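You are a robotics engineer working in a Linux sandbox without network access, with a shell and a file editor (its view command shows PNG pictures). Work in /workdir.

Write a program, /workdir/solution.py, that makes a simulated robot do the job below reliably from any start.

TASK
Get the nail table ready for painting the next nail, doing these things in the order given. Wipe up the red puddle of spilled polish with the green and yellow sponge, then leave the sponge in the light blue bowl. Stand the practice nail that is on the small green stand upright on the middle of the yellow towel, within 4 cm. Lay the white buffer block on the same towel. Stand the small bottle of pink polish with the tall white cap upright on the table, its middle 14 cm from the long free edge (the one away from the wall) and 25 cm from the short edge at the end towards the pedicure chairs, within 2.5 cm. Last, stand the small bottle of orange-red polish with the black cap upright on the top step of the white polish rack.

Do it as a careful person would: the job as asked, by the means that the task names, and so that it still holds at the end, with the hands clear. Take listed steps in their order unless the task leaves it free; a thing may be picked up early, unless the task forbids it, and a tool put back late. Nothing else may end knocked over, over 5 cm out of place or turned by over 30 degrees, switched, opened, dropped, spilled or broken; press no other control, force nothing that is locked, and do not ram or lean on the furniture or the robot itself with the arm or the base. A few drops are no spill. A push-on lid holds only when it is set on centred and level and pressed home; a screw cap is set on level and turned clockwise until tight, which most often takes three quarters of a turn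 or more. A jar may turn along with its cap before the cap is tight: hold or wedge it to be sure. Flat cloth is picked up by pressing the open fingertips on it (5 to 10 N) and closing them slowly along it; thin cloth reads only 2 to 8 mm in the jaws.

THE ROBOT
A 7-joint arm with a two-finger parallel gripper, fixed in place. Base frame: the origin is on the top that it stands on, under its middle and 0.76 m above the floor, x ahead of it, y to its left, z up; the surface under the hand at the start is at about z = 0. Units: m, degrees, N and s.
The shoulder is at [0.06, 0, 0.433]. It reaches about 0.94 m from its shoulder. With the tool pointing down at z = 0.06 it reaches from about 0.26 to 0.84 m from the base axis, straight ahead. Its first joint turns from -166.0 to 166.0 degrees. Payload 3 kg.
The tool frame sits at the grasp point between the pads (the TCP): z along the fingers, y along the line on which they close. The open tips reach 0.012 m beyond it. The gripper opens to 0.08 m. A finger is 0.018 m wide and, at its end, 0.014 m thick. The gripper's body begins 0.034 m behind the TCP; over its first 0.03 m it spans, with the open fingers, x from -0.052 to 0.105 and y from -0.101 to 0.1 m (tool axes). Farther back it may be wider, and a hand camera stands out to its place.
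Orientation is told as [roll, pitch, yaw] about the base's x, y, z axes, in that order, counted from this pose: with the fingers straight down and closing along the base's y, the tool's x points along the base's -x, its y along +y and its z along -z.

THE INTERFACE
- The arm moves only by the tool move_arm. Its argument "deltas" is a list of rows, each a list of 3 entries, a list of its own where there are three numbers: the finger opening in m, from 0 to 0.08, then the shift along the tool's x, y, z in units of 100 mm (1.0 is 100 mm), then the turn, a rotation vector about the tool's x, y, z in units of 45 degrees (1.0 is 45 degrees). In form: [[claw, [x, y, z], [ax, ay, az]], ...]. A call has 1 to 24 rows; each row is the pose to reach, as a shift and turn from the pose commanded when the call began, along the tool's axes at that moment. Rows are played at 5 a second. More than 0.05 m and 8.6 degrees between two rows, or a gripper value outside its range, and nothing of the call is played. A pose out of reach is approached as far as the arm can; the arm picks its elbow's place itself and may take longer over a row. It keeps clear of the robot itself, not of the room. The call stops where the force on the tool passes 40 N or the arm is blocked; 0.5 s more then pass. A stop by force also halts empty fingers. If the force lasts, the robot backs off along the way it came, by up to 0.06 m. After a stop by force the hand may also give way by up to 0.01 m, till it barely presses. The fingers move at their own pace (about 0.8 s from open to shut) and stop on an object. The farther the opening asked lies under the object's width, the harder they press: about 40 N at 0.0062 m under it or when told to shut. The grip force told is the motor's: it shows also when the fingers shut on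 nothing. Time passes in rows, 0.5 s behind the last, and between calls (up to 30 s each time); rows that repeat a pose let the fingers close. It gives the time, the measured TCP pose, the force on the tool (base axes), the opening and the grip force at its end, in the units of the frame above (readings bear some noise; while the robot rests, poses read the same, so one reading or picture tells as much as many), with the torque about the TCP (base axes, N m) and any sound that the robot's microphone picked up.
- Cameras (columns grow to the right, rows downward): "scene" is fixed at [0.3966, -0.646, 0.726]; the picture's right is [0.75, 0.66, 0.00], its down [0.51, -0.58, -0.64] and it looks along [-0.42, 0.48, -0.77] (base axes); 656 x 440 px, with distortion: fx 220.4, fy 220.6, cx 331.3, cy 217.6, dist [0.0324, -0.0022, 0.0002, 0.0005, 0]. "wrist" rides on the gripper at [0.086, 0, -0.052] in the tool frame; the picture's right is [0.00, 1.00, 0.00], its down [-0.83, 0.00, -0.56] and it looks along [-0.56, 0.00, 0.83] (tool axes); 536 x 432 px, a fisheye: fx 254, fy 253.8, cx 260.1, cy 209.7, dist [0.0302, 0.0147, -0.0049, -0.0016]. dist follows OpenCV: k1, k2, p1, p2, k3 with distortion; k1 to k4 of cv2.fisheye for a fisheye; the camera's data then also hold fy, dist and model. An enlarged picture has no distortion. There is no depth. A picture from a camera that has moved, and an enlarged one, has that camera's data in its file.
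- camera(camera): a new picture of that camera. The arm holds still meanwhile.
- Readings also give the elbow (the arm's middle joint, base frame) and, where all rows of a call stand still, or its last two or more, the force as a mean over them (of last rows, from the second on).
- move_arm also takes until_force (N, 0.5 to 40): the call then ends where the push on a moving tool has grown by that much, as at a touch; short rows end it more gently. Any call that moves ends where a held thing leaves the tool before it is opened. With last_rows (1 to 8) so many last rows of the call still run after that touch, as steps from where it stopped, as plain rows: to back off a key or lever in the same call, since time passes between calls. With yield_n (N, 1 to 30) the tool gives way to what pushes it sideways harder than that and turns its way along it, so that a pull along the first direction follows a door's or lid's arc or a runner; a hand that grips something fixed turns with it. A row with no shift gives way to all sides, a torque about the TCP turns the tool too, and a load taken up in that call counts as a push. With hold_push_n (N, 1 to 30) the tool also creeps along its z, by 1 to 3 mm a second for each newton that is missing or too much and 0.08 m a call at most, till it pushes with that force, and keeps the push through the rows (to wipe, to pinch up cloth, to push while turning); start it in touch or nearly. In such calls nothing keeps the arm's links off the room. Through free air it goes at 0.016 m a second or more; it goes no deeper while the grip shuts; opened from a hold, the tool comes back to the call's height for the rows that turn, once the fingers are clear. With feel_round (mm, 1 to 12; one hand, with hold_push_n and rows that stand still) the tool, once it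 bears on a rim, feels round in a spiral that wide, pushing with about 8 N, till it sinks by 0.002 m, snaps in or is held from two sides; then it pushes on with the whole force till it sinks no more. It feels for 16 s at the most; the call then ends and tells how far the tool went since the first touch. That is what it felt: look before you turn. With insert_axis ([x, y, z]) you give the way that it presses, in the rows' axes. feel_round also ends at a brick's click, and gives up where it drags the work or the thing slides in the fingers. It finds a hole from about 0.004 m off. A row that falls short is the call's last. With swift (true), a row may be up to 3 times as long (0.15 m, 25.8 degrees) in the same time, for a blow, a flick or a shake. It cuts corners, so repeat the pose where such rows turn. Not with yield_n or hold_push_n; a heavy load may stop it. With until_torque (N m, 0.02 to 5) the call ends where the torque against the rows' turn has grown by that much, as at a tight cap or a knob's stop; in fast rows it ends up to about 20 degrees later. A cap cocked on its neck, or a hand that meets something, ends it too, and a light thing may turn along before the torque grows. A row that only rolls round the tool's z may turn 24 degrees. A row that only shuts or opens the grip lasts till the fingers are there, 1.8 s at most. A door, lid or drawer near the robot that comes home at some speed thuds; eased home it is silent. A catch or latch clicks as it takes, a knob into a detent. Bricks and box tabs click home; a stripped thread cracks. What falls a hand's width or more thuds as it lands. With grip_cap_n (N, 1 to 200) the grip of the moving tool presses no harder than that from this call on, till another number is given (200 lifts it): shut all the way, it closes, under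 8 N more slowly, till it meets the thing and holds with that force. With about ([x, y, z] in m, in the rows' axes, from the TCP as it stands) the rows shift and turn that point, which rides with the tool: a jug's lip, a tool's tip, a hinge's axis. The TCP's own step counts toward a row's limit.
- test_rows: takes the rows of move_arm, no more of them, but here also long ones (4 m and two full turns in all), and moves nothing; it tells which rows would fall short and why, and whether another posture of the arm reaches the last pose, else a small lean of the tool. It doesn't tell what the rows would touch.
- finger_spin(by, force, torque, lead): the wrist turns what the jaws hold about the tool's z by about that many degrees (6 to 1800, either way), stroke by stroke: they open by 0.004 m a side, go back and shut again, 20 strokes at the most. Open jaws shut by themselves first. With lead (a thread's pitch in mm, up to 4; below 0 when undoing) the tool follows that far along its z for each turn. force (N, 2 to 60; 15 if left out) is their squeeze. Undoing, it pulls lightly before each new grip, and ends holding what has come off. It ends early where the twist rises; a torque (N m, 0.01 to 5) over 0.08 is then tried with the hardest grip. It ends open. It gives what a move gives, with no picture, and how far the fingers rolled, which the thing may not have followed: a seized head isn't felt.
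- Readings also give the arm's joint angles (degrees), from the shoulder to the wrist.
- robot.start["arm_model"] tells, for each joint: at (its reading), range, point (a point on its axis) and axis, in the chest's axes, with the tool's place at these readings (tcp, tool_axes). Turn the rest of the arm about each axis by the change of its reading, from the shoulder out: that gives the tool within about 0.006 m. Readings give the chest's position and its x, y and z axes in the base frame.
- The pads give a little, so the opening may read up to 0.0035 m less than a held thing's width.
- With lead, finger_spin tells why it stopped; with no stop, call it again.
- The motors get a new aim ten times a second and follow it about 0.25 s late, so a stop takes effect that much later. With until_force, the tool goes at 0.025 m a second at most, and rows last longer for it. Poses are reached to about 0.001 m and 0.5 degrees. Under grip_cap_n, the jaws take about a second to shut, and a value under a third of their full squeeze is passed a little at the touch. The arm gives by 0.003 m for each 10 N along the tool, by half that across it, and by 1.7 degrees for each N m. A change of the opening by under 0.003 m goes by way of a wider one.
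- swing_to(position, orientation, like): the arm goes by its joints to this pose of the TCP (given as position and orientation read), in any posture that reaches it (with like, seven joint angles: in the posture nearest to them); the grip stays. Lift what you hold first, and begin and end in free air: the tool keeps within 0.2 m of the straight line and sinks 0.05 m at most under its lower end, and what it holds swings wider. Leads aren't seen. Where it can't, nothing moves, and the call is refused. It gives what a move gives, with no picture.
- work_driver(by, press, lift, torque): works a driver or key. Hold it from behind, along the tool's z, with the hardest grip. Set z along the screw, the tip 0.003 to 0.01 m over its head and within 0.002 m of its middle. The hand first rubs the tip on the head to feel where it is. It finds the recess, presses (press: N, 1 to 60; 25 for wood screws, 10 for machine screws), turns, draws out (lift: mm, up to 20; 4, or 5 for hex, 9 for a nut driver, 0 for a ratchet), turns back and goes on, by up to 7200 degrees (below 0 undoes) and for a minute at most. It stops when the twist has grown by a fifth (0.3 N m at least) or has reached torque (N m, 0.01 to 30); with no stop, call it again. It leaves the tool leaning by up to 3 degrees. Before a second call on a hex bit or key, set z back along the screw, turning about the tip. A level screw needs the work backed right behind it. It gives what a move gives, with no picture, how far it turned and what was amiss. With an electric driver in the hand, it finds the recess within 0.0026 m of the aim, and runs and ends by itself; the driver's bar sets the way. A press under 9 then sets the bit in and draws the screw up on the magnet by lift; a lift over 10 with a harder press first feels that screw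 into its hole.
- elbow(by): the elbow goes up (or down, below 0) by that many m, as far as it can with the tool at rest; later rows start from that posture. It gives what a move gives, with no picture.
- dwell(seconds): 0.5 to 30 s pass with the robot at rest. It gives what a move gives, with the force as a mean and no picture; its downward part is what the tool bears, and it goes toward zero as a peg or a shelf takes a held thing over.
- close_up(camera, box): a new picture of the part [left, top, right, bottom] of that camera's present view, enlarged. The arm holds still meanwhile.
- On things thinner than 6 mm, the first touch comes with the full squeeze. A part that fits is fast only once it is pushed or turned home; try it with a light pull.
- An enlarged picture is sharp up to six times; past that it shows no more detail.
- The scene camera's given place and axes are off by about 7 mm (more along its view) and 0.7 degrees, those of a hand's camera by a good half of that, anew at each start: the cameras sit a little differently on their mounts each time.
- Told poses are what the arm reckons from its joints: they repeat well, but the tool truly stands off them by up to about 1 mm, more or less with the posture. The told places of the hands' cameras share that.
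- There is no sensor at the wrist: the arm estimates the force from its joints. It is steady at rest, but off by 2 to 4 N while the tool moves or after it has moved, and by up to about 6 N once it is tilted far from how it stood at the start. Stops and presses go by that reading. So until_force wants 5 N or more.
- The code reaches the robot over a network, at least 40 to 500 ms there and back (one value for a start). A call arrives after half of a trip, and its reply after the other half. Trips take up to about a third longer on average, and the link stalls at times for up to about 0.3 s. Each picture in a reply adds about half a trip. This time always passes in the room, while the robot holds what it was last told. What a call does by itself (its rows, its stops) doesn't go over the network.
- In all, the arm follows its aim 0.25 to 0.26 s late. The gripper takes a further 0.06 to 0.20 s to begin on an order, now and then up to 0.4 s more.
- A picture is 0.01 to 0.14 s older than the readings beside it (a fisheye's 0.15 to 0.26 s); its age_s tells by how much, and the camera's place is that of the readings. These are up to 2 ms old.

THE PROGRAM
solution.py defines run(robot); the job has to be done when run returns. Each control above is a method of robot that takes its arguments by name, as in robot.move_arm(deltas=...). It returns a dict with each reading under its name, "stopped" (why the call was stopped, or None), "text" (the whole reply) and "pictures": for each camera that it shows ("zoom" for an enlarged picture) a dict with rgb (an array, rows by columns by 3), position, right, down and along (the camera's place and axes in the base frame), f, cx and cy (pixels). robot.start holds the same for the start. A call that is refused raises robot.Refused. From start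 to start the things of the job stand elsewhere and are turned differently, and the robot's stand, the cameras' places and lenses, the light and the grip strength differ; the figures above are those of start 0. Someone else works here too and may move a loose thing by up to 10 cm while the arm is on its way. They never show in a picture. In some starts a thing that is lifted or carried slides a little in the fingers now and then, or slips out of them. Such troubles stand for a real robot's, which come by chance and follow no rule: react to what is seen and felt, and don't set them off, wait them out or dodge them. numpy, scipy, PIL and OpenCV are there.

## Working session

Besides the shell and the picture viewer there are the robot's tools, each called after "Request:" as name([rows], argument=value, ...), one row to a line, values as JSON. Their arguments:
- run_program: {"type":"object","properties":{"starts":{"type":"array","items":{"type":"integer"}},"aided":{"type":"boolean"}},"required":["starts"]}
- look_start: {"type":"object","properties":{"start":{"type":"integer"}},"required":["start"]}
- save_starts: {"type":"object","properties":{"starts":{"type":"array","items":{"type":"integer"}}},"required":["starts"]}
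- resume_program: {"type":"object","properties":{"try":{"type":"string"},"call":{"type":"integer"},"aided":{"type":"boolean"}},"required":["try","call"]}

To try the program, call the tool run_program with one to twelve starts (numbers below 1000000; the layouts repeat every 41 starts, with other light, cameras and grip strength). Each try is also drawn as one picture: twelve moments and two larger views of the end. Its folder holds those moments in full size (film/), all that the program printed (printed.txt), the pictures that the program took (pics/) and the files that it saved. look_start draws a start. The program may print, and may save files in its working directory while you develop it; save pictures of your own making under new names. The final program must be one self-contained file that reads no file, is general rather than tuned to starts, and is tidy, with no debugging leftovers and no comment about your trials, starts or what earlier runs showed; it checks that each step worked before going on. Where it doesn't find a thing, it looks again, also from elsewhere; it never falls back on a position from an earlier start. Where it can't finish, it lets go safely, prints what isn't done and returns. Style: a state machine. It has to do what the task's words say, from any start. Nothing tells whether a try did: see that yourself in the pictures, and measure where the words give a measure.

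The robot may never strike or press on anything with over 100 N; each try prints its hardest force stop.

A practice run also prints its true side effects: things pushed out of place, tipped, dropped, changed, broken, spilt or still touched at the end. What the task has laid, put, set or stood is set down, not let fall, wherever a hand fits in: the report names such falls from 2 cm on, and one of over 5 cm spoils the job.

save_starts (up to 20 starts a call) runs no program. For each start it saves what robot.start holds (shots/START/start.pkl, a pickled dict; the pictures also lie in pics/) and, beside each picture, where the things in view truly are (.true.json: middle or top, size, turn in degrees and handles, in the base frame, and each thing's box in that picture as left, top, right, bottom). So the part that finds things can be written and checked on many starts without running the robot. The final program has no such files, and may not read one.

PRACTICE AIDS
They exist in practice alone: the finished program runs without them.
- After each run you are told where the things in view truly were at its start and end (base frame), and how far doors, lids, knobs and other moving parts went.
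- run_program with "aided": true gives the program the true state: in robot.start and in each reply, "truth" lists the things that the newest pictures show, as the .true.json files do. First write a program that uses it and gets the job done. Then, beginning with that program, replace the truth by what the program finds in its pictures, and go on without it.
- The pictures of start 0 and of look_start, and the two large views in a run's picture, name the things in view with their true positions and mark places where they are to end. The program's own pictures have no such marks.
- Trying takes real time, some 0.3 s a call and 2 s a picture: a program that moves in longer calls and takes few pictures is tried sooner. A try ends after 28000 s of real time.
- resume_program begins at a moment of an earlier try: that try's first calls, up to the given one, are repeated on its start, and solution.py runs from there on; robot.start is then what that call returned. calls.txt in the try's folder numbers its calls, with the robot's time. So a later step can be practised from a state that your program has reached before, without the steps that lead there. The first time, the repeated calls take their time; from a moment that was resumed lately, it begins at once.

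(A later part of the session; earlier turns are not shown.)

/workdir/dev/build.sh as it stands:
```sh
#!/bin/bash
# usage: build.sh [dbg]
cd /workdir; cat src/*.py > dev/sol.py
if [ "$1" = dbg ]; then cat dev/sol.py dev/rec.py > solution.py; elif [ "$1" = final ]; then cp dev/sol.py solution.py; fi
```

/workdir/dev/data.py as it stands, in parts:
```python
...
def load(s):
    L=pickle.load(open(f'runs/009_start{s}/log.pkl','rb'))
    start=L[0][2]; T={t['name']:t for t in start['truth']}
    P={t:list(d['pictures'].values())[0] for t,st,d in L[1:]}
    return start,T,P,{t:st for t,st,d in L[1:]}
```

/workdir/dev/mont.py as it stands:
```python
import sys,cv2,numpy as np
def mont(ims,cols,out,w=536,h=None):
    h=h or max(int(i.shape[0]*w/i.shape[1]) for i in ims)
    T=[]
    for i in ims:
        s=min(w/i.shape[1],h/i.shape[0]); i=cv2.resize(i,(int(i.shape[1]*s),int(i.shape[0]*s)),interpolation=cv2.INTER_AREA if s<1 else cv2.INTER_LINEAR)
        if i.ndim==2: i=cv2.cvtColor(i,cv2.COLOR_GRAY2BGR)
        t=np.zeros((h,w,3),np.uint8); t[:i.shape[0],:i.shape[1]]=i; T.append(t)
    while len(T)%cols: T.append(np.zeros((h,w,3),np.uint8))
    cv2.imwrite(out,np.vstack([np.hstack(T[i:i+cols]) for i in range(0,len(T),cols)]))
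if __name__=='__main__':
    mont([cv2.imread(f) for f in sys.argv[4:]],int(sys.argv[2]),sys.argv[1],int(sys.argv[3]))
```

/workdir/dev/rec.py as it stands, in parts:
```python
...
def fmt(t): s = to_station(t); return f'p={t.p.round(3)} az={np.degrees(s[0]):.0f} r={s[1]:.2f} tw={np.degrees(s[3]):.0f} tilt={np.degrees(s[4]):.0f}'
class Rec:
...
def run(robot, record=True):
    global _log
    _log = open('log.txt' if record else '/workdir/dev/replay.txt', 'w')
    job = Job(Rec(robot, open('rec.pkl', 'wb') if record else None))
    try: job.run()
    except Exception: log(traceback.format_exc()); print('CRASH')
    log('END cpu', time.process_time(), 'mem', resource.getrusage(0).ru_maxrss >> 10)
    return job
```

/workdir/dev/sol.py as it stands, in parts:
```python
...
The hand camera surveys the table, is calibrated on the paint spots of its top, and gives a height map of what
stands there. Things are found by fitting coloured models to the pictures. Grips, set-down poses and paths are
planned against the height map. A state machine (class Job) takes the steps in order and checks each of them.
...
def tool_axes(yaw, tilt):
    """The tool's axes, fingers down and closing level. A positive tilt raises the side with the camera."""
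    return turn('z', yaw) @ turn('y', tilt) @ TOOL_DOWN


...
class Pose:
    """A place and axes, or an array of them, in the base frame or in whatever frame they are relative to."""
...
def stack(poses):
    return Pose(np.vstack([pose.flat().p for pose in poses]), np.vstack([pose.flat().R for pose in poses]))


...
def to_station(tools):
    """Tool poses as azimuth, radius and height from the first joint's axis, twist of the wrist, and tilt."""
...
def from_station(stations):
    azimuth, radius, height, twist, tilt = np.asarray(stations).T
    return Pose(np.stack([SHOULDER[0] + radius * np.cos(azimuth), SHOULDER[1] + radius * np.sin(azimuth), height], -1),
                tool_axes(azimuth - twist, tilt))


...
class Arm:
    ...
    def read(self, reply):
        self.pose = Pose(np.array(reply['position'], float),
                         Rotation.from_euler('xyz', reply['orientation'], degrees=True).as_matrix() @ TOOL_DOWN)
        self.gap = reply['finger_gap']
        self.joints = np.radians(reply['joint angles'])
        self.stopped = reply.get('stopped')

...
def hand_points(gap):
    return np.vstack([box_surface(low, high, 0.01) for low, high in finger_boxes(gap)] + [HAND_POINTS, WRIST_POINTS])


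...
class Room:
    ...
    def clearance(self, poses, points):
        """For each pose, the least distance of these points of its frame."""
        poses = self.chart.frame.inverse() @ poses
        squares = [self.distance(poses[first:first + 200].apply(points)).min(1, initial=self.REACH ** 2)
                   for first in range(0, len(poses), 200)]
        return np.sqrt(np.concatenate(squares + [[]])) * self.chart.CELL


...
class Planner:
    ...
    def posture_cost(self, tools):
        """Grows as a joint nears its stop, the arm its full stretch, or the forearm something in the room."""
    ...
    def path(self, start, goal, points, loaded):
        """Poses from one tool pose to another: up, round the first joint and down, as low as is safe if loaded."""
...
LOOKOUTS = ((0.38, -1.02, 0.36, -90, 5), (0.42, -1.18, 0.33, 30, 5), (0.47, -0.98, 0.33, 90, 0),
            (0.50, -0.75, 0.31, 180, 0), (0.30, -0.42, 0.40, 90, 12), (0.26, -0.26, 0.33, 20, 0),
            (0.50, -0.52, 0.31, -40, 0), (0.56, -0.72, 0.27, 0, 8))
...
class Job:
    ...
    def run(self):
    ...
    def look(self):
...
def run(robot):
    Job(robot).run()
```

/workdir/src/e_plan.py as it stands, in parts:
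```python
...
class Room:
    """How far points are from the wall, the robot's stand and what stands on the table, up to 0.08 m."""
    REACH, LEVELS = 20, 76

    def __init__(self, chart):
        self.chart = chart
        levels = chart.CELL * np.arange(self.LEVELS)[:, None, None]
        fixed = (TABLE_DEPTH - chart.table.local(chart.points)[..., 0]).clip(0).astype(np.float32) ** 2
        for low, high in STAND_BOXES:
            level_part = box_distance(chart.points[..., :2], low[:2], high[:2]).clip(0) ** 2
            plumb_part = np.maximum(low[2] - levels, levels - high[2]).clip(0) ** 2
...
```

Request:
run_program(starts=[0,3,4,14,20,35], aided=true)

```text
start 0: the program ran to its end; ended at 88 s after 49 calls; force stops 0; side effects: sponge was laid on the spill, not wiped over it; picture: runs/010_start0/film.png
truly, at the start (base frame, m): sponge middle [0.327, 0.041, 0.016]; soak bowl middle [0.23, -0.255, 0.028], turned 100.0 degrees; practice nail on the green stand middle [0.422, 0.316, 0.013], turned 147.0 degrees; yellow hand towel middle [0.287, 0.782, 0.003], its own corners [[0.133, 0.632, 0.003], [0.415, 0.627, 0.003], [0.431, 0.914, 0.003], [0.148, 0.92, 0.003]], 100% lying open; white buffer block middle [0.087, 0.411, 0.013], turned -21.0 degrees; pink polish middle [0.2, 0.3, 0.025], turned -90.0 degrees; nail table top [0.255, 0.225, 0.0], turned 0.0 degrees; coral polish middle [0.26, 0.23, 0.025], turned -70.0 degrees; top step of the polish rack top [0.585, 0.14, 0.061], turned 0.0 degrees; nail lamp key middle [0.36, 0.5, 0.099], slid to -0.0 (shut 0.0, open 0.002); pink polish brush cap middle [0.2, 0.3, 0.042], turned -90.0 degrees; coral polish brush cap middle [0.26, 0.23, 0.042], turned -70.0 degrees; nail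 lamp middle [0.4, 0.5, 0.049], turned 0.0 degrees; practice nail on the gold stand middle [0.185, 0.14, 0.013], turned 0.0 degrees; black polish brush cap middle [0.523, 0.27, 0.054], turned -88.0 degrees
truly, at the end (base frame, m): sponge middle [0.327, 0.041, 0.016]; soak bowl middle [0.23, -0.255, 0.028], turned 100.0 degrees; practice nail on the green stand middle [0.422, 0.316, 0.013], turned 147.0 degrees; yellow hand towel middle [0.287, 0.782, 0.003], its own corners [[0.133, 0.632, 0.003], [0.415, 0.627, 0.003], [0.431, 0.914, 0.003], [0.148, 0.92, 0.003]], 100% lying open; white buffer block middle [0.087, 0.411, 0.013], turned -21.0 degrees; pink polish middle [0.2, 0.3, 0.025], turned -90.0 degrees; nail table top [0.255, 0.225, 0.0], turned 0.0 degrees; coral polish middle [0.26, 0.23, 0.025], turned -70.0 degrees; top step of the polish rack top [0.585, 0.14, 0.061], turned 0.0 degrees; sanitiser spray trigger middle [0.404, -0.29, 0.18], turned to -0.0 degrees (shut 0.0, open 20.0); sanitiser spray middle [0.435, -0.29, 0.112], turned 0.0 degrees; spa disinfectant cap middle [0.565, -0.27, 0.174], turned -90.0 degrees; nail brush middle [0.05, -0.2, 0.017], turned 0.0 degrees; pumice stone middle [0.23, -0.4, 0.016], turned 20.0 degrees
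truly, parts that move: nail lamp key slides from 0 (shut) to 2 (open) mm: -0 at the start, -0 to -0 on the way, -0 at the end; sanitiser spray trigger turns from 0 (shut) to 20 (open) degrees: -0 at the start, -0 to -0 on the way, -0 at the end
SURVEY: there is no free way
SURVEY: there is no free way
SURVEY: there is no free way
SURVEY: there is no free way
SURVEY: there is no free way
SURVEY: there is no free way
SURVEY: there is no free way
WITHDRAW: there is no free way
Not done: wipe up the puddle; leave the sponge in the bowl; stand the practice nail on the middle of the towel; lay the buffer block on the towel; stand the pink polish at its place; stand the orange-red polish on the rack's top step.

start 3: the program ran to its end; ended at 82 s after 49 calls; force stops 0; side effects: sponge was laid on the spill, not wiped over it; picture: runs/010_start3/film.png
truly, at the start (base frame, m): sponge middle [0.276, -0.231, 0.016]; soak bowl middle [0.021, -0.35, 0.028], turned 112.0 degrees; practice nail on the green stand middle [0.433, 0.023, 0.013], turned 149.0 degrees; yellow hand towel middle [0.756, 0.35, 0.003], its own corners [[0.541, 0.353, 0.003], [0.737, 0.15, 0.003], [0.951, 0.342, 0.003], [0.755, 0.546, 0.003]], 100% lying open; white buffer block middle [0.351, 0.203, 0.013], turned -43.0 degrees; pink polish middle [0.354, 0.071, 0.025], turned -135.0 degrees; nail table top [0.339, -0.021, 0.0], turned -45.0 degrees; coral polish middle [0.346, -0.021, 0.025], turned -115.0 degrees; top step of the polish rack top [0.513, -0.315, 0.061], turned -45.0 degrees; pink polish brush cap middle [0.354, 0.071, 0.042], turned -135.0 degrees; nail lamp key middle [0.608, 0.099, 0.099], slid to -0.0 (shut 0.0, open 0.002); coral polish brush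 cap middle [0.346, -0.021, 0.042], turned -115.0 degrees; nail lamp middle [0.636, 0.071, 0.049], turned -45.0 degrees; practice nail on the gold stand middle [0.23, -0.032, 0.013], turned -45.0 degrees
truly, at the end (base frame, m): sponge middle [0.276, -0.231, 0.016]; soak bowl middle [0.021, -0.35, 0.028], turned 112.0 degrees; practice nail on the green stand middle [0.433, 0.023, 0.013], turned 149.0 degrees; yellow hand towel middle [0.756, 0.35, 0.003], its own corners [[0.541, 0.353, 0.003], [0.737, 0.15, 0.003], [0.951, 0.342, 0.003], [0.755, 0.546, 0.003]], 100% lying open; white buffer block middle [0.351, 0.203, 0.013], turned -43.0 degrees; pink polish middle [0.354, 0.071, 0.025], turned -135.0 degrees; nail table top [0.339, -0.021, 0.0], turned -45.0 degrees; coral polish middle [0.346, -0.021, 0.025], turned -115.0 degrees; top step of the polish rack top [0.513, -0.315, 0.061], turned -45.0 degrees; sanitiser spray trigger middle [0.081, -0.491, 0.18], turned to -0.0 degrees (shut 0.0, open 20.0); polish remover cap middle [0.332, -0.473, 0.124], turned -135.0 degrees; lilac polish brush cap middle [0.426, -0.404, 0.104], turned -145.0 degrees; plum polish brush cap middle [0.377, -0.363, 0.054], turned -135.0 degrees; yellow polish brush cap middle [0.465, -0.366, 0.104], turned -125.0 degrees; navy polish brush cap middle [0.423, -0.317, 0.054], turned -127.0 degrees; cotton swab middle [0.187, -0.272, 0.003], turned -45.0 degrees
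truly, parts that move: nail lamp key slides from 0 (shut) to 2 (open) mm: -0 at the start, -0 to -0 on the way, -0 at the end; sanitiser spray trigger turns from 0 (shut) to 20 (open) degrees: -0 at the start, -0 to -0 on the way, -0 at the end
SURVEY: there is no free way
SURVEY: there is no free way
SURVEY: there is no free way
SURVEY: there is no free way
SURVEY: there is no free way
SURVEY: there is no free way
SURVEY: there is no free way
WITHDRAW: there is no free way
Not done: wipe up the puddle; leave the sponge in the bowl; stand the practice nail on the middle of the towel; lay the buffer block on the towel; stand the pink polish at its place; stand the orange-red polish on the rack's top step.

start 4: the program ran to its end; ended at 85 s after 49 calls; force stops 0; side effects: sponge was laid on the spill, not wiped over it; picture: runs/010_start4/film.png
truly, at the start (base frame, m): sponge middle [0.403, -0.159, 0.016]; soak bowl middle [0.081, -0.28, 0.028], turned 9.0 degrees; practice nail on the green stand middle [0.281, 0.148, 0.013], turned 70.0 degrees; yellow hand towel middle [0.287, 0.582, 0.003], its own corners [[0.133, 0.432, 0.003], [0.415, 0.427, 0.003], [0.431, 0.714, 0.003], [0.148, 0.72, 0.003]], 100% lying open; white buffer block middle [0.374, 0.064, 0.013], turned -171.0 degrees; pink polish middle [0.2, 0.1, 0.025], turned -90.0 degrees; nail table top [0.255, 0.025, 0.0], turned 0.0 degrees; coral polish middle [0.26, 0.03, 0.025], turned -70.0 degrees; top step of the polish rack top [0.585, -0.06, 0.061], turned 0.0 degrees; nail lamp key middle [0.36, 0.3, 0.099], slid to -0.0 (shut 0.0, open 0.002); nail lamp middle [0.4, 0.3, 0.049], turned 0.0 degrees; nail lamp plug middle [0.624, 0.47, 0.2], turned -90.0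 degrees; massage lotion pump middle [0.561, 0.54, 0.156], slid to -0.0 (shut 0.0, open 0.013); nail lamp cord middle [0.584, 0.407, 0.036]; massage lotion bottle middle [0.575, 0.54, 0.061], turned -90.0 degrees; pink polish brush cap middle [0.2, 0.1, 0.042], turned -90.0 degrees
truly, at the end (base frame, m): sponge middle [0.403, -0.159, 0.016]; soak bowl middle [0.081, -0.28, 0.028], turned 9.0 degrees; practice nail on the green stand middle [0.281, 0.148, 0.013], turned 70.0 degrees; yellow hand towel middle [0.287, 0.582, 0.003], its own corners [[0.133, 0.432, 0.003], [0.415, 0.427, 0.003], [0.431, 0.714, 0.003], [0.148, 0.72, 0.003]], 100% lying open; white buffer block middle [0.374, 0.064, 0.013], turned -171.0 degrees; pink polish middle [0.2, 0.1, 0.025], turned -90.0 degrees; nail table top [0.255, 0.025, 0.0], turned 0.0 degrees; coral polish middle [0.26, 0.03, 0.025], turned -70.0 degrees; top step of the polish rack top [0.585, -0.06, 0.061], turned 0.0 degrees; sanitiser spray trigger middle [0.404, -0.49, 0.18], turned to -0.0 degrees (shut 0.0, open 20.0); practice nail on the black stand middle [0.209, -0.21, 0.013], turned 0.0 degrees; practice nail on the grey stand middle [0.197, -0.135, 0.013], turned 0.0 degrees; cotton swab middle [0.325, -0.26, 0.003], turned 0.0 degrees; cotton swab middle [0.325, -0.282, 0.003], turned 4.0 degrees; cotton swab middle [0.325, -0.303, 0.003], turned 8.0 degrees; coral polish brush cap middle [0.26, 0.03, 0.042], turned -70.0 degrees
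truly, parts that move: nail lamp key slides from 0 (shut) to 2 (open) mm: -0 at the start, -0 to -0 on the way, -0 at the end; massage lotion pump slides from 0 (shut) to 13 (open) mm: -0 at the start, -0 to -0 on the way, -0 at the end; sanitiser spray trigger turns from 0 (shut) to 20 (open) degrees: -0 at the start, -0 to -0 on the way, -0 at the end
SURVEY: there is no free way
SURVEY: there is no free way
SURVEY: there is no free way
SURVEY: there is no free way
SURVEY: there is no free way
SURVEY: there is no free way
SURVEY: there is no free way
WITHDRAW: there is no free way
Not done: wipe up the puddle; leave the sponge in the bowl; stand the practice nail on the middle of the towel; lay the buffer block on the towel; stand the pink polish at its place; stand the orange-red polish on the rack's top step.

start 14: the program ran to its end; ended at 86 s after 49 calls; force stops 0; side effects: sponge was laid on the spill, not wiped over it; picture: runs/010_start14/film.png
truly, at the start (base frame, m): sponge middle [0.095, -0.262, 0.016]; soak bowl middle [0.258, -0.544, 0.028], turned -6.0 degrees; practice nail on the green stand middle [0.436, -0.051, 0.013], turned -96.0 degrees; yellow hand towel middle [0.287, 0.482, 0.003], its own corners [[0.133, 0.332, 0.003], [0.415, 0.327, 0.003], [0.431, 0.614, 0.003], [0.148, 0.62, 0.003]], 100% lying open; white buffer block middle [0.277, 0.06, 0.013], turned 7.0 degrees; pink polish middle [0.2, 0.0, 0.025], turned -90.0 degrees; nail table top [0.255, -0.075, 0.0], turned 0.0 degrees; coral polish middle [0.26, -0.07, 0.025], turned -70.0 degrees; top step of the polish rack top [0.585, -0.16, 0.061], turned 0.0 degrees; massage lotion pump middle [0.561, 0.44, 0.156], slid to -0.0 (shut 0.0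, open 0.013); nail lamp key middle [0.36, 0.2, 0.099], slid to -0.0 (shut 0.0, open 0.002); nail lamp plug middle [0.624, 0.37, 0.2], turned -90.0 degrees; nail lamp middle [0.4, 0.2, 0.049], turned 0.0 degrees; massage lotion bottle middle [0.575, 0.44, 0.061], turned -90.0 degrees; lotion cup middle [0.46, 0.6, 0.025], turned 0.0 degrees; nail lamp cord middle [0.584, 0.307, 0.036]
truly, at the end (base frame, m): sponge middle [0.095, -0.262, 0.016]; soak bowl middle [0.258, -0.544, 0.028], turned -6.0 degrees; practice nail on the green stand middle [0.436, -0.051, 0.013], turned -96.0 degrees; yellow hand towel middle [0.287, 0.482, 0.003], its own corners [[0.133, 0.332, 0.003], [0.415, 0.327, 0.003], [0.431, 0.614, 0.003], [0.148, 0.62, 0.003]], 100% lying open; white buffer block middle [0.277, 0.06, 0.013], turned 7.0 degrees; pink polish middle [0.2, 0.0, 0.025], turned -90.0 degrees; nail table top [0.255, -0.075, 0.0], turned 0.0 degrees; coral polish middle [0.26, -0.07, 0.025], turned -70.0 degrees; top step of the polish rack top [0.585, -0.16, 0.061], turned 0.0 degrees; coral polish brush cap middle [0.26, -0.07, 0.042], turned -70.0 degrees; practice nail on the grey stand middle [0.197, -0.235, 0.013], turned 0.0 degrees; practice nail on the gold stand middle [0.185, -0.16, 0.013], turned 0.0 degrees; practice nail on the black stand middle [0.209, -0.31, 0.013], turned 0.0 degrees; pink polish brush cap middle [0.2, 0.0, 0.042], turned -90.0 degrees
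truly, parts that move: massage lotion pump slides from 0 (shut) to 13 (open) mm: -0 at the start, -0 to -0 on the way, -0 at the end; nail lamp key slides from 0 (shut) to 2 (open) mm: -0 at the start, -0 to -0 on the way, -0 at the end
SURVEY: there is no free way
SURVEY: there is no free way
SURVEY: there is no free way
SURVEY: there is no free way
SURVEY: there is no free way
SURVEY: there is no free way
SURVEY: there is no free way
WITHDRAW: there is no free way
Not done: wipe up the puddle; leave the sponge in the bowl; stand the practice nail on the middle of the towel; lay the buffer block on the towel; stand the pink polish at its place; stand the orange-red polish on the rack's top step.

start 20: the program ran to its end; ended at 85 s after 49 calls; force stops 0; side effects: sponge was laid on the spill, not wiped over it; picture: runs/010_start20/film.png
truly, at the start (base frame, m): sponge middle [0.24, -0.131, 0.016]; soak bowl middle [-0.001, -0.285, 0.028], turned -111.0 degrees; practice nail on the green stand middle [0.46, 0.098, 0.013], turned -45.0 degrees; yellow hand towel middle [0.756, 0.421, 0.003], its own corners [[0.541, 0.424, 0.003], [0.737, 0.221, 0.003], [0.951, 0.413, 0.003], [0.755, 0.617, 0.003]], 100% lying open; white buffer block middle [0.577, 0.277, 0.013], turned 50.0 degrees; pink polish middle [0.353, 0.142, 0.025], turned -135.0 degrees; nail table top [0.339, 0.05, 0.0], turned -45.0 degrees; coral polish middle [0.346, 0.05, 0.025], turned -115.0 degrees; top step of the polish rack top [0.502, -0.225, 0.061], turned -48.0 degrees; teal polish brush cap middle [0.492, -0.237, 0.104], turned -142.0 degrees; taupe polish brush cap middle [0.533, -0.2, 0.104], turned -143.0 degrees; yellow polish brush cap middle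 [0.451, -0.273, 0.104], turned -127.0 degrees; mint polish brush cap middle [0.46, -0.179, 0.054], turned -149.0 degrees; lilac polish brush cap middle [0.411, -0.31, 0.104], turned -147.0 degrees; teal polish middle [0.492, -0.237, 0.087], turned -142.0 degrees; taupe polish middle [0.533, -0.2, 0.087], turned -143.0 degrees
truly, at the end (base frame, m): sponge middle [0.24, -0.131, 0.016]; soak bowl middle [-0.001, -0.285, 0.028], turned -111.0 degrees; practice nail on the green stand middle [0.46, 0.098, 0.013], turned -45.0 degrees; yellow hand towel middle [0.756, 0.421, 0.003], its own corners [[0.541, 0.424, 0.003], [0.737, 0.221, 0.003], [0.951, 0.413, 0.003], [0.755, 0.617, 0.003]], 100% lying open; white buffer block middle [0.577, 0.277, 0.013], turned 50.0 degrees; pink polish middle [0.353, 0.142, 0.025], turned -135.0 degrees; nail table top [0.339, 0.05, 0.0], turned -45.0 degrees; coral polish middle [0.346, 0.05, 0.025], turned -115.0 degrees; top step of the polish rack top [0.502, -0.225, 0.061], turned -48.0 degrees; sanitiser spray trigger middle [0.081, -0.42, 0.18], turned to -0.0 degrees (shut 0.0, open 20.0); polish remover cap middle [0.332, -0.403, 0.124], turned -135.0 degrees; lilac polish brush cap middle [0.411, -0.31, 0.104], turned -147.0 degrees; plum polish brush cap middle [0.364, -0.266, 0.054], turned -138.0 degrees; spa disinfectant cap middle [0.209, -0.519, 0.174], turned -135.0 degrees; yellow polish brush cap middle [0.451, -0.273, 0.104], turned -127.0 degrees; cuticle oil cap middle [0.279, -0.456, 0.104], turned -135.0 degrees
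truly, parts that move: sanitiser spray trigger turns from 0 (shut) to 20 (open) degrees: -0 at the start, -0 to -0 on the way, -0 at the end
SURVEY: there is no free way
SURVEY: there is no free way
SURVEY: there is no free way
SURVEY: there is no free way
SURVEY: there is no free way
SURVEY: there is no free way
SURVEY: there is no free way
WITHDRAW: there is no free way
Not done: wipe up the puddle; leave the sponge in the bowl; stand the practice nail on the middle of the towel; lay the buffer block on the towel; stand the pink polish at its place; stand the orange-red polish on the rack's top step.

start 35: the program ran to its end; ended at 90 s after 49 calls; force stops 0; side effects: sponge was laid on the spill, not wiped over it; picture: runs/010_start35/film.png
truly, at the start (base frame, m): sponge middle [0.096, -0.352, 0.016]; soak bowl middle [0.108, -0.496, 0.028], turned -89.0 degrees; practice nail on the green stand middle [0.342, -0.064, 0.013], turned -79.0 degrees; yellow hand towel middle [0.287, 0.382, 0.003], its own corners [[0.133, 0.232, 0.003], [0.415, 0.227, 0.003], [0.431, 0.514, 0.003], [0.148, 0.52, 0.003]], 100% lying open; white buffer block middle [0.411, -0.077, 0.013], turned -104.0 degrees; pink polish middle [0.2, -0.1, 0.025], turned -90.0 degrees; nail table top [0.255, -0.175, 0.0], turned 0.0 degrees; coral polish middle [0.26, -0.17, 0.025], turned -70.0 degrees; top step of the polish rack top [0.58, -0.229, 0.061], turned 0.0 degrees; taupe polish brush cap middle [0.582, -0.189, 0.104], turned -95.0 degrees; black polish brush cap middle [0.519, -0.099, 0.054], turned -88.0 degrees; white polish brush cap middle [0.518, -0.164, 0.054], turned -84.0 degrees; teal polish brush cap middle [0.582, -0.244, 0.104],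 turned -95.0 degrees; taupe polish middle [0.582, -0.189, 0.087], turned -95.0 degrees; mint polish brush cap middle [0.518, -0.229, 0.054], turned -101.0 degrees; black polish middle [0.519, -0.099, 0.037], turned -88.0 degrees
truly, at the end (base frame, m): sponge middle [0.096, -0.352, 0.016]; soak bowl middle [0.108, -0.496, 0.028], turned -89.0 degrees; practice nail on the green stand middle [0.342, -0.064, 0.013], turned -79.0 degrees; yellow hand towel middle [0.287, 0.382, 0.003], its own corners [[0.133, 0.232, 0.003], [0.415, 0.227, 0.003], [0.431, 0.514, 0.003], [0.148, 0.52, 0.003]], 100% lying open; white buffer block middle [0.411, -0.077, 0.013], turned -104.0 degrees; pink polish middle [0.2, -0.1, 0.025], turned -90.0 degrees; nail table top [0.255, -0.175, 0.0], turned 0.0 degrees; coral polish middle [0.26, -0.17, 0.025], turned -70.0 degrees; top step of the polish rack top [0.58, -0.229, 0.061], turned 0.0 degrees; coral polish brush cap middle [0.26, -0.17, 0.042], turned -70.0 degrees; pink polish brush cap middle [0.2, -0.1, 0.042], turned -90.0 degrees; practice nail on the gold stand middle [0.185, -0.26, 0.013], turned 0.0 degrees; practice nail on the grey stand middle [0.197, -0.335, 0.013], turned 0.0 degrees
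truly, parts that move: nail lamp key slides from 0 (shut) to 2 (open) mm: -0 at the start, -0 to -0 on the way, -0 at the end
SURVEY: there is no free way
SURVEY: there is no free way
SURVEY: there is no free way
SURVEY: there is no free way
SURVEY: there is no free way
SURVEY: there is no free way
SURVEY: there is no free way
WITHDRAW: there is no free way
Not done: wipe up the puddle; leave the sponge in the bowl; stand the practice nail on the middle of the towel; lay the buffer block on the towel; stand the pink polish at its place; stand the orange-red polish on the rack's top step.
```

```bash
cd /workdir; head -14 runs/010_start0/log.txt; cat > dev/replay.py <<'E'
"""replay(folder): runs the current source against the recorded replies; stops where the calls differ."""
import sys,pickle,os; sys.path.insert(0,'/workdir/dev')
exec(open('/workdir/dev/sol.py').read()+open('/workdir/dev/rec.py').read(),globals())
from mont import mont
time.sleep=lambda s:None
def records(folder):
    f=open(folder+'/rec.pkl','rb'); out=[]
    while True:
        try: out.append(pickle.load(f))
        except EOFError: return out
class End(BaseException): pass
class Fake:
    class Refused(Exception): pass
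    def __init__(s,recs,upto): s.recs=recs; s.start=recs[0][2]; s.i=0; s.upto=upto or len(recs)-1
    def __getattr__(s,name):
        def call(**kw):
            s.i+=1
            if s.i>s.upto or s.recs[s.i][0]!=name: raise End(f'call {s.i}: {name} vs {s.recs[min(s.i,len(s.recs)-1)][0]}')
            d=s.recs[s.i][2]
            if isinstance(d,str): raise s.Refused(d)
            return d
        return call
def replay(folder,upto=None):
    global _log
    _log=open('/workdir/dev/replay.txt','w'); job=Job(Rec(Fake(records(folder),upto),None))
    job.seen=[]; look=job.look
    def l(): v=look(); v.n=job.robot.n; v.rgb=job.robot.r.recs[job.robot.r.i][2]['pictures']['wrist']['rgb']; job.seen.append(v); return v
    job.look=l
    try: job.run()
    except End as e: print('end:',e)
    return job
E
cat > dev/x.py <<'E'
from replay import *
job=replay('runs/010_start0',7)
sc=job.scene; print(sc.table.p,np.degrees(sc.table.yaw))
x,y,z,yaw,tilt=LOOKOUTS[0]
tool=sc.table@Pose(np.array([x,y,z]),tool_axes(np.radians(yaw),np.radians(tilt)))
g=from_station(to_station(tool).clip([-2,0.33,0,-3.3,-1],[2,0.62,1,1.7,1])); print(fmt(g),fmt(job.arm.pose))
P=stack([job.arm.pose,g]); print(sc.room.clearance(P,hand_points(.08)),job.planner.posture_cost(P))
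E
cd /workdir && PYTHONPATH=dev python dev/x.py
```

```text
SURVEY [sponge] cpu=1
   1 move_ 3 t=1 p=[0.1694 0.3632 0.3802] F=[-1.1 -0.1 -0.4] gap=0.0800 q=[ 70 -26   4 153   2  53  72]  
   2 swing 0 t=4 p=[0.1746 0.2448 0.4202] F=[-0.9 -0.6  1.5] gap=0.0800 q=[ 65 -36   0 151   0  86   0]  
   3 camera
   4 swing 0 t=7 p=[0.3289 0.0233 0.42  ] F=[-0.1 -0.7  0.4] gap=0.0800 q=[  5 -35   0 151   0  86   0]  
   5 camera
   6 swing 0 t=10 p=[ 0.2146 -0.2213  0.4198] F=[ 0.8 -0.2 -0.2] gap=0.0800 q=[-56 -35   1 151   0  86  -1]  
   7 camera
  cal [ 0.9  4.7  3.4 -0.3  0.7  0.8]
!!! Trouble('there is no free way')
RECOVER [sponge] cpu=2
SURVEY [sponge] cpu=2
   8 move_ 1 t=12 p=[ 0.2149 -0.2212  0.3802] F=[ 0.1 -0.9  0.2] gap=0.0800 q=[-56 -33   1 155   0  79   0]  
   9 swing 0 t=17 p=[0.174  0.2444 0.4204] F=[ 1.2 -0.8  0.1] gap=0.0800 q=[ 65 -36   0 151   0  86   0]  Traceback (most recent call last):
  File "/workdir/dev/x.py", line 1, in <module>
    from replay import *
  File "/workdir/dev/replay.py", line 3, in <module>
    exec(open('/workdir/dev/sol.py').read()+open('/workdir/dev/rec.py').read(),globals())
    ~~~~^^^^^^^^^^^^^^^^^^^^^^^^^^^^^^^^^^^^^^^^^^^^^^^^^^^^^^^^^^^^^^^^^^^^^^^^^^^^^^^^^
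  File "<string>", line 14, in <module>
ModuleNotFoundError: No module named 'cv2'
```

```bash
cd /workdir; echo $PYTHONPATH; python dev/x.py
```

```text
SURVEY: there is no free way
end: call 8: move_arm vs move_arm
[-0.11  0.94  0.  ] 0.0
p=[ 0.368 -0.117  0.36 ] az=-21 r=0.33 tw=69 tilt=5 p=[ 0.215 -0.221  0.42 ] az=-55 r=0.27 tw=-0 tilt=22
[0.08 0.08] [1098.437  1049.7362]
```

```bash
cd /workdir; sed -i 's/REACH, LEVELS = 20, 76/REACH, LEVELS = 20, 150/' src/e_plan.py; dev/build.sh dbg; cat > dev/x.py <<'E'
from replay import *
for s in (0,3,4,14,20,35):
  job=replay(f'runs/010_start{s}',7)
  sc=job.scene; print(sc.table.p,np.degrees(sc.table.yaw)); now=job.arm.pose
  for x,y,z,yaw,tilt in LOOKOUTS:
    tool=sc.table@Pose(np.array([x,y,z]),tool_axes(np.radians(yaw),np.radians(tilt)))
    g=from_station(to_station(tool).clip([-2,0.33,0,-3.3,-1],[2,0.62,1,1.7,1]))
    try: p=job.planner.path(now,g,hand_points(.08),False); r=(len(p),p.p[:,2].max().round(2),job.planner.posture_cost(p).max().round(1))
    except Trouble as e: r=e
    if s in (0,35) or isinstance(r,Trouble): print('  ',fmt(g),sc.room.clearance(g[None],hand_points(.08)),r)
    now=g
E
python dev/x.py
```

```text
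end: call 8: move_arm vs move_arm
[-0.11  0.94  0.  ] 0.0
   p=[ 0.368 -0.117  0.36 ] az=-21 r=0.33 tw=69 tilt=5 [0.08] (41, np.float64(0.42), np.float64(0.0))
   p=[ 0.31 -0.24  0.33] az=-44 r=0.35 tw=-74 tilt=5 [0.08] (58, np.float64(0.36), np.float64(0.0))
   p=[ 0.387 -0.044  0.33 ] az=-8 r=0.33 tw=-98 tilt=0 [0.08] (46, np.float64(0.33), np.float64(0.6))
   p=[0.39 0.19 0.31] az=30 r=0.38 tw=-150 tilt=0 [0.076] (57, np.float64(0.33), np.float64(0.6))
   p=[0.19 0.52 0.4 ] az=76 r=0.54 tw=-14 tilt=12 [0.08] (79, np.float64(0.4), np.float64(0.0))
   p=[0.141 0.615 0.33 ] az=82 r=0.62 tw=62 tilt=0 [0.08] (44, np.float64(0.4), np.float64(0.0))
   p=[0.39 0.42 0.31] az=52 r=0.53 tw=92 tilt=0 [0.076] (54, np.float64(0.33), np.float64(0.0))
   p=[0.45 0.22 0.27] az=29 r=0.45 tw=29 tilt=8 [0.036] (40, np.float64(0.31), np.float64(0.0))
end: call 8: move_arm vs move_arm
[0.581  0.7456 0.    ] -44.00000000000002
end: call 8: move_arm vs move_arm
[-0.11  0.74  0.  ] 0.0
end: call 8: move_arm vs move_arm
[-0.11  0.65  0.  ] 0.0
end: call 8: move_arm vs move_arm
[0.5868 0.8235 0.    ] -44.00000000000002
end: call 8: move_arm vs move_arm
[-0.11  0.54  0.  ] 0.0
   p=[ 0.27 -0.48  0.36] az=-66 r=0.52 tw=24 tilt=5 [0.08] (46, np.float64(0.42), np.float64(0.0))
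   p=[ 0.286 -0.578  0.33 ] az=-69 r=0.62 tw=-99 tilt=5 [0.08] (55, np.float64(0.36), np.float64(0.0))
   p=[ 0.36 -0.44  0.33] az=-56 r=0.53 tw=-146 tilt=0 [0.08] (41, np.float64(0.33), np.float64(0.0))
   p=[ 0.39 -0.21  0.31] az=-32 r=0.39 tw=-189 tilt=0 [0.076] (49, np.float64(0.33), np.float64(0.2))
   p=[0.302 0.224 0.4  ] az=43 r=0.33 tw=-47 tilt=12 [0.08] (76, np.float64(0.4), np.float64(0.2))
   p=[0.161 0.314 0.33 ] az=72 r=0.33 tw=52 tilt=0 [0.08] (48, np.float64(0.4), np.float64(0.6))
   p=[0.39 0.02 0.31] az=3 r=0.33 tw=43 tilt=0 [0.076] (59, np.float64(0.33), np.float64(1.3))
   p=[ 0.45 -0.18  0.27] az=-25 r=0.43 tw=-25 tilt=8 [0.036] (41, np.float64(0.31), np.float64(1.3))
```

Request:
run_program(starts=[0,4,20], aided=true)

```text
start 0: the program ran to its end; ended at 480 s after 235 calls; force stops 0; side effects: none; picture: runs/011_start0/film.png
truly, at the start (base frame, m): sponge middle [0.327, 0.041, 0.016]; soak bowl middle [0.23, -0.255, 0.028], turned 100.0 degrees; practice nail on the green stand middle [0.422, 0.316, 0.013], turned 147.0 degrees; yellow hand towel middle [0.287, 0.782, 0.003], its own corners [[0.133, 0.632, 0.003], [0.415, 0.627, 0.003], [0.431, 0.914, 0.003], [0.148, 0.92, 0.003]], 100% lying open; white buffer block middle [0.087, 0.411, 0.013], turned -21.0 degrees; pink polish middle [0.2, 0.3, 0.025], turned -90.0 degrees; nail table top [0.255, 0.225, 0.0], turned 0.0 degrees; coral polish middle [0.26, 0.23, 0.025], turned -70.0 degrees; top step of the polish rack top [0.585, 0.14, 0.061], turned 0.0 degrees; nail lamp key middle [0.36, 0.5, 0.099], slid to -0.0 (shut 0.0, open 0.002); pink polish brush cap middle [0.2, 0.3, 0.042], turned -90.0 degrees; coral polish brush cap middle [0.26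, 0.23, 0.042], turned -70.0 degrees; nail lamp middle [0.4, 0.5, 0.049], turned 0.0 degrees; practice nail on the gold stand middle [0.185, 0.14, 0.013], turned 0.0 degrees; black polish brush cap middle [0.523, 0.27, 0.054], turned -88.0 degrees
truly, at the end (base frame, m): sponge middle [0.353, 0.079, 0.016]; soak bowl middle [0.23, -0.255, 0.028], turned 100.0 degrees; practice nail on the green stand middle [0.422, 0.316, 0.013], turned 147.0 degrees; yellow hand towel middle [0.287, 0.782, 0.003], its own corners [[0.133, 0.632, 0.003], [0.415, 0.627, 0.003], [0.431, 0.914, 0.003], [0.148, 0.92, 0.003]], 100% lying open; white buffer block middle [0.087, 0.411, 0.013], turned -21.0 degrees; pink polish middle [0.2, 0.3, 0.025], turned -90.0 degrees; nail table top [0.255, 0.225, 0.0], turned 0.0 degrees; coral polish middle [0.26, 0.23, 0.025], turned -70.0 degrees; top step of the polish rack top [0.585, 0.14, 0.061], turned 0.0 degrees; teal polish brush cap middle [0.587, 0.125, 0.104], turned -94.0 degrees; yellow polish brush cap middle [0.587, 0.07, 0.104], turned -80.0 degrees; taupe polish brush cap middle [0.587, 0.18, 0.104], turned -95.0 degrees; mint polish brush cap middle [0.523, 0.14, 0.054], turned -101.0 degrees; navy polish brush cap middle [0.523, 0.075, 0.054], turned -82.0 degrees; lilac polish brush cap middle [0.587, 0.015, 0.104], turned -100.0 degrees; white polish brush cap middle [0.523, 0.205, 0.054], turned -84.0 degrees
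truly, parts that move: nail lamp key slides from 0 (shut) to 2 (open) mm: -0 at the start, -0 to -0 on the way, -0 at the end; sanitiser spray trigger turns from 0 (shut) to 20 (open) degrees: -0 at the start, -0 to -0 on the way, -0 at the end
CARRY: the bowl is not found
CARRY: the bowl is not found
CARRY: the bowl is seen at a new place each time
CARRY: the bowl is seen at a new place each time
CARRY: the bowl is not found
CARRY: the bowl is seen at a new place each time
CARRY: the bowl is seen at a new place each time
Not done: leave the sponge in the bowl; stand the practice nail on the middle of the towel; lay the buffer block on the towel; stand the pink polish at its place; stand the orange-red polish on the rack's top step.

start 4: the program ran to its end; ended at 232 s after 116 calls; force stops 0; side effects: none; picture: runs/011_start4/film.png
truly, at the start (base frame, m): sponge middle [0.403, -0.159, 0.016]; soak bowl middle [0.081, -0.28, 0.028], turned 9.0 degrees; practice nail on the green stand middle [0.281, 0.148, 0.013], turned 70.0 degrees; yellow hand towel middle [0.287, 0.582, 0.003], its own corners [[0.133, 0.432, 0.003], [0.415, 0.427, 0.003], [0.431, 0.714, 0.003], [0.148, 0.72, 0.003]], 100% lying open; white buffer block middle [0.374, 0.064, 0.013], turned -171.0 degrees; pink polish middle [0.2, 0.1, 0.025], turned -90.0 degrees; nail table top [0.255, 0.025, 0.0], turned 0.0 degrees; coral polish middle [0.26, 0.03, 0.025], turned -70.0 degrees; top step of the polish rack top [0.585, -0.06, 0.061], turned 0.0 degrees; nail lamp key middle [0.36, 0.3, 0.099], slid to -0.0 (shut 0.0, open 0.002); nail lamp middle [0.4, 0.3, 0.049], turned 0.0 degrees; nail lamp plug middle [0.624, 0.47, 0.2], turned -90.0 degrees; massage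 lotion pump middle [0.561, 0.54, 0.156], slid to -0.0 (shut 0.0, open 0.013); nail lamp cord middle [0.584, 0.407, 0.036]; massage lotion bottle middle [0.575, 0.54, 0.061], turned -90.0 degrees; pink polish brush cap middle [0.2, 0.1, 0.042], turned -90.0 degrees
truly, at the end (base frame, m): sponge middle [0.079, -0.289, 0.044]; soak bowl middle [0.081, -0.28, 0.028], turned 9.0 degrees; practice nail on the green stand middle [0.291, 0.59, 0.018], turned 103.0 degrees; yellow hand towel middle [0.289, 0.583, 0.003], its own corners [[0.134, 0.433, 0.003], [0.413, 0.43, 0.003], [0.432, 0.714, 0.003], [0.151, 0.716, 0.003]], 100% lying open; white buffer block middle [0.281, 0.515, 0.018], turned 177.0 degrees; pink polish middle [0.02, 0.499, 0.025], turned -22.0 degrees; nail table top [0.255, 0.025, 0.0], turned 0.0 degrees; coral polish middle [0.587, 0.049, 0.087], turned 119.0 degrees; top step of the polish rack top [0.585, -0.06, 0.061], turned 0.0 degrees; coral polish brush cap middle [0.587, 0.049, 0.104], turned 119.0 degrees; taupe polish brush cap middle [0.587, -0.02, 0.104], turned -95.0 degrees; black polish brush cap middle [0.523, 0.07, 0.054], turned -88.0 degrees; white polish brush cap middle [0.523, 0.005, 0.054], turned -84.0 degrees; teal polish brush cap middle [0.587, -0.075, 0.104], turned -94.0 degrees; mint polish brush cap middle [0.523, -0.06, 0.054], turned -101.0 degrees; taupe polish middle [0.587, -0.02, 0.087], turned -95.0 degrees
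truly, parts that move: nail lamp key slides from 0 (shut) to 2 (open) mm: -0 at the start, -0 to -0 on the way, -0 at the end; massage lotion pump slides from 0 (shut) to 13 (open) mm: -0 at the start, -0 to -0 on the way, -0 at the end; sanitiser spray trigger turns from 0 (shut) to 20 (open) degrees: -0 at the start, -0 to -0 on the way, -0 at the end; dial turns from 0 (shut) to 355 (open) degrees: 0 at the start, 0 to 0 on the way, 0 at the end
The table is ready.

start 20: the program did not end by itself; ended at 14438 s after 11671 calls; force stops 0; side effects: none; picture: runs/011_start20/film.png
truly, at the start (base frame, m): sponge middle [0.24, -0.131, 0.016]; soak bowl middle [-0.001, -0.285, 0.028], turned -111.0 degrees; practice nail on the green stand middle [0.46, 0.098, 0.013], turned -45.0 degrees; yellow hand towel middle [0.756, 0.421, 0.003], its own corners [[0.541, 0.424, 0.003], [0.737, 0.221, 0.003], [0.951, 0.413, 0.003], [0.755, 0.617, 0.003]], 100% lying open; white buffer block middle [0.577, 0.277, 0.013], turned 50.0 degrees; pink polish middle [0.353, 0.142, 0.025], turned -135.0 degrees; nail table top [0.339, 0.05, 0.0], turned -45.0 degrees; coral polish middle [0.346, 0.05, 0.025], turned -115.0 degrees; top step of the polish rack top [0.502, -0.225, 0.061], turned -48.0 degrees; teal polish brush cap middle [0.492, -0.237, 0.104], turned -142.0 degrees; taupe polish brush cap middle [0.533, -0.2, 0.104], turned -143.0 degrees; yellow polish brush cap middle [0.451, -0.273, 0.104], turned -127.0 degrees; mint polish brush cap middle [0.46, -0.179, 0.054], turned -149.0 degrees; lilac polish brush cap middle [0.411, -0.31, 0.104], turned -147.0 degrees; teal polish middle [0.492, -0.237, 0.087], turned -142.0 degrees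; taupe polish middle [0.533, -0.2, 0.087], turned -143.0 degrees
truly, at the end (base frame, m): sponge middle [-0.001, -0.286, 0.036]; soak bowl middle [-0.001, -0.285, 0.028], turned -111.0 degrees; yellow hand towel middle [0.755, 0.421, 0.003], its own corners [[0.543, 0.422, 0.003], [0.735, 0.223, 0.003], [0.949, 0.412, 0.003], [0.755, 0.617, 0.003]], 100% lying open; white buffer block middle [0.706, 0.38, 0.018], turned 160.0 degrees; pink polish middle [0.353, 0.142, 0.025], turned -135.0 degrees; nail table top [0.339, 0.05, 0.0], turned -45.0 degrees; coral polish middle [0.346, 0.05, 0.025], turned -115.0 degrees; top step of the polish rack top [0.502, -0.225, 0.061], turned -48.0 degrees; pink polish brush cap middle [0.353, 0.142, 0.042], turned -135.0 degrees; coral polish brush cap middle [0.346, 0.05, 0.042], turned -115.0 degrees; practice nail on the gold stand middle [0.23, 0.039, 0.013], turned -45.0 degrees; practice nail on the grey stand middle [0.185, -0.023, 0.013], turned -45.0 degrees; nail lamp middle [0.636, 0.142, 0.049], turned -45.0 degrees; white polish brush cap middle [0.508, -0.135, 0.054], turned -131.0 degrees; white polish middle [0.508, -0.135, 0.037], turned -131.0 degrees; practice nail on the black stand middle [0.141, -0.084, 0.013], turned -45.0 degrees
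truly, parts that move: sanitiser spray trigger turns from 0 (shut) to 20 (open) degrees: -0 at the start, -0 to -0 on the way, -0 at the end; nail lamp key slides from 0 (shut) to 2 (open) mm: -0 at the start, -0 to -0 on the way, -0 at the end; massage lotion pump slides from 0 (shut) to 13 (open) mm: -0 at the start, -0 to -0 on the way, -0 at the end; dial turns from 0 (shut) to 355 (open) degrees: 0 at the start, 0 to 0 on the way, 0 at the end
GRIP: the fingers read 0.000 m on the practice nail
```

```bash
cd /workdir; df -h . | tail -1; du -sh runs/011*; grep -v '^   [0-9]' runs/011_start4/log.txt | grep -v 'path\|truth' | cut -c1-150
```

```text
/dev/vda        252G  7.7G   74G  10% /
103M	runs/011_start0
5.7G	runs/011_start20
40M	runs/011_start4
SURVEY [sponge] cpu=0
  cal [-2.2 -0.2 -0.1  2.9  0.4 -1.2]
  cal [-3.1 -5.   5.2  1.8  0.7  0.7]
  find towel n=11 score=0.90 [0.291 0.588 0.   ] yaw=87 up=1.00 err [3.9 6.1]
  find polish rack n=11 score=0.83 [ 0.586 -0.062  0.   ] yaw=0 up=1.00 err [ 1.2 -1.5]
  find bowl n=11 score=0.89 [ 0.082 -0.28   0.   ] yaw=34 up=1.00 err [ 1.4 -0. ]
  find sponge n=11 score=0.96 [ 0.404 -0.16   0.   ] yaw=6 up=1.00 err [ 1.1 -1.1]
  find practice nail n=11 score=0.79 [0.281 0.148 0.   ] yaw=96 up=1.00 err [0.4 0.3]
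  find buffer block n=11 score=0.94 [0.374 0.064 0.   ] yaw=9 up=1.00 err [-0.1  0.3]
  find pink polish n=11 score=0.79 [0.2   0.099 0.   ] yaw=102 up=1.00 err [ 0.3 -0.5]
  find orange-red polish n=11 score=0.79 [0.26  0.029 0.   ] yaw=111 up=1.00 err [-0.1 -0.6]
REACH [sponge] cpu=7
  grip plan p=[ 0.416 -0.159  0.025] az=-24 r=0.39 tw=-30 tilt=10 hold [0.012 0.    0.025] open 0.08 clear [0.0126]
  find sponge n=1 score=0.95 [ 0.403 -0.159  0.   ] yaw=5 up=1.00 err [-0.2 -0.1]
GRIP [sponge] cpu=7
WIPE [sponge] cpu=7
  chosen p=[ 0.373 -0.059  0.025] az=-11 r=0.32 tw=-21 tilt=10 clear [0.033]
CHECK_WIPE [sponge] cpu=8
  chosen p=[ 0.432 -0.033  0.161] az=-5 r=0.37 tw=-25 tilt=20 clear [0.07]
  chosen p=[ 0.367 -0.105  0.173] az=-19 r=0.32 tw=-119 tilt=-20 clear [0.08]
  chosen p=[ 0.405 -0.061  0.173] az=-10 r=0.35 tw=-190 tilt=-20 clear [0.0681]
CARRY [sponge] cpu=9
  chosen p=[ 0.093 -0.285  0.043] az=-83 r=0.29 tw=-57 tilt=10 clear [0.004]
  find bowl n=1 score=0.00 [ 0.082 -0.28   0.   ] yaw=34 up=1.00 err [ 1.4 -0. ]
  chosen p=[ 0.101 -0.389  0.261] az=-84 r=0.39 tw=-184 tilt=-20 clear [0.08]
  find bowl n=2 score=0.00 [ 0.082 -0.28   0.   ] yaw=34 up=1.00 err [ 1.4 -0. ]
  chosen p=[-0.022 -0.317  0.261] az=-104 r=0.33 tw=-124 tilt=-20 clear [0.08]
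  find bowl n=3 score=0.00 [ 0.082 -0.28   0.   ] yaw=34 up=1.00 err [ 1.4 -0. ]
  chosen p=[ 0.242 -0.221  0.226] az=-50 r=0.29 tw=-70 tilt=40 clear [0.08]
  find bowl n=4 score=0.85 [ 0.083 -0.28   0.   ] yaw=110 up=1.00 err [1.5 0.4]
  chosen p=[ 0.094 -0.284  0.043] az=-83 r=0.29 tw=-63 tilt=10 clear [0.004]
  find bowl n=1 score=0.98 [ 0.082 -0.279  0.   ] yaw=110 up=1.00 err [0.6 0.6]
SET_DOWN [sponge] cpu=10
CHECK_PLACE [sponge] cpu=10
  find sponge n=1 score=0.91 [ 0.081 -0.286  0.018] yaw=163 up=1.00 err [1.8 3.1]
REACH [practice nail] cpu=10
  grip plan p=[0.281 0.148 0.015] az=34 r=0.27 tw=-52 tilt=10 hold [0.     0.     0.0149] open 0.058 clear [0.0126]
  find practice nail n=1 score=0.83 [0.281 0.148 0.   ] yaw=96 up=1.00 err [-0.2  0.4]
GRIP [practice nail] cpu=11
CARRY [practice nail] cpu=11
  chosen p=[0.291 0.588 0.02 ] az=69 r=0.63 tw=-51 tilt=10 clear [0.08]
  find towel n=1 score=0.97 [0.289 0.584 0.   ] yaw=86 up=1.00 err [2.1 2.3]
SET_DOWN [practice nail] cpu=11
CHECK_PLACE [practice nail] cpu=11
  find practice nail n=1 score=0.86 [0.29  0.59  0.005] yaw=120 up=1.00 err [-1.  -0.4]
REACH [buffer block] cpu=11
  grip plan p=[0.374 0.064 0.016] az=12 r=0.32 tw=-178 tilt=0 hold [0.    0.    0.016] open 0.045 clear [0.028]
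  find buffer block n=1 score=0.97 [0.376 0.063 0.   ] yaw=9 up=1.00 err [ 2.5 -1.4]
GRIP [buffer block] cpu=13
CARRY [buffer block] cpu=13
  chosen p=[0.284 0.515 0.021] az=66 r=0.56 tw=-110 tilt=0 clear [0.0226]
  find towel n=1 score=0.95 [0.296 0.587 0.   ] yaw=85 up=1.00 err [6.9 3.9]
SET_DOWN [buffer block] cpu=13
CHECK_PLACE [buffer block] cpu=13
  find buffer block n=1 score=0.90 [0.279 0.514 0.005] yaw=177 up=1.00 err [-1.7 -1.2]
REACH [pink polish] cpu=13
  grip plan p=[0.2   0.099 0.058] az=35 r=0.17 tw=53 tilt=40 hold [0.    0.    0.058] open 0.042 clear [0.0133]
  find pink polish n=1 score=0.87 [0.202 0.1   0.   ] yaw=102 up=1.00 err [2.1 0.1]
GRIP [pink polish] cpu=13
CARRY [pink polish] cpu=13
  chosen p=[0.021 0.501 0.058] az=94 r=0.50 tw=44 tilt=40 clear [0.08]
SET_DOWN [pink polish] cpu=14
CHECK_PLACE [pink polish] cpu=14
  find pink polish n=1 score=0.90 [ 0.02  0.5  -0.  ] yaw=50 up=1.00 err [0.1 1.2]
REACH [orange-red polish] cpu=14
  grip plan p=[0.26  0.029 0.058] az=8 r=0.20 tw=37 tilt=50 hold [0.    0.    0.058] open 0.042 clear [0.0617]
  find orange-red polish n=1 score=0.81 [0.262 0.03  0.   ] yaw=111 up=1.00 err [1.8 0.5]
GRIP [orange-red polish] cpu=14
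CARRY [orange-red polish] cpu=14
  chosen p=[0.586 0.048 0.119] az=5 r=0.53 tw=-155 tilt=50 clear [0.0098]
  find polish rack n=1 score=0.81 [ 0.581 -0.061  0.   ] yaw=-0 up=1.00 err [-3.6 -0.9]
SET_DOWN [orange-red polish] cpu=15
CHECK_PLACE [orange-red polish] cpu=15
  find orange-red polish n=1 score=0.78 [0.587 0.048 0.061] yaw=160 up=1.00 err [ 0.1 -1.4]
WITHDRAW [] cpu=15
END cpu 14.916294346 mem 452
```

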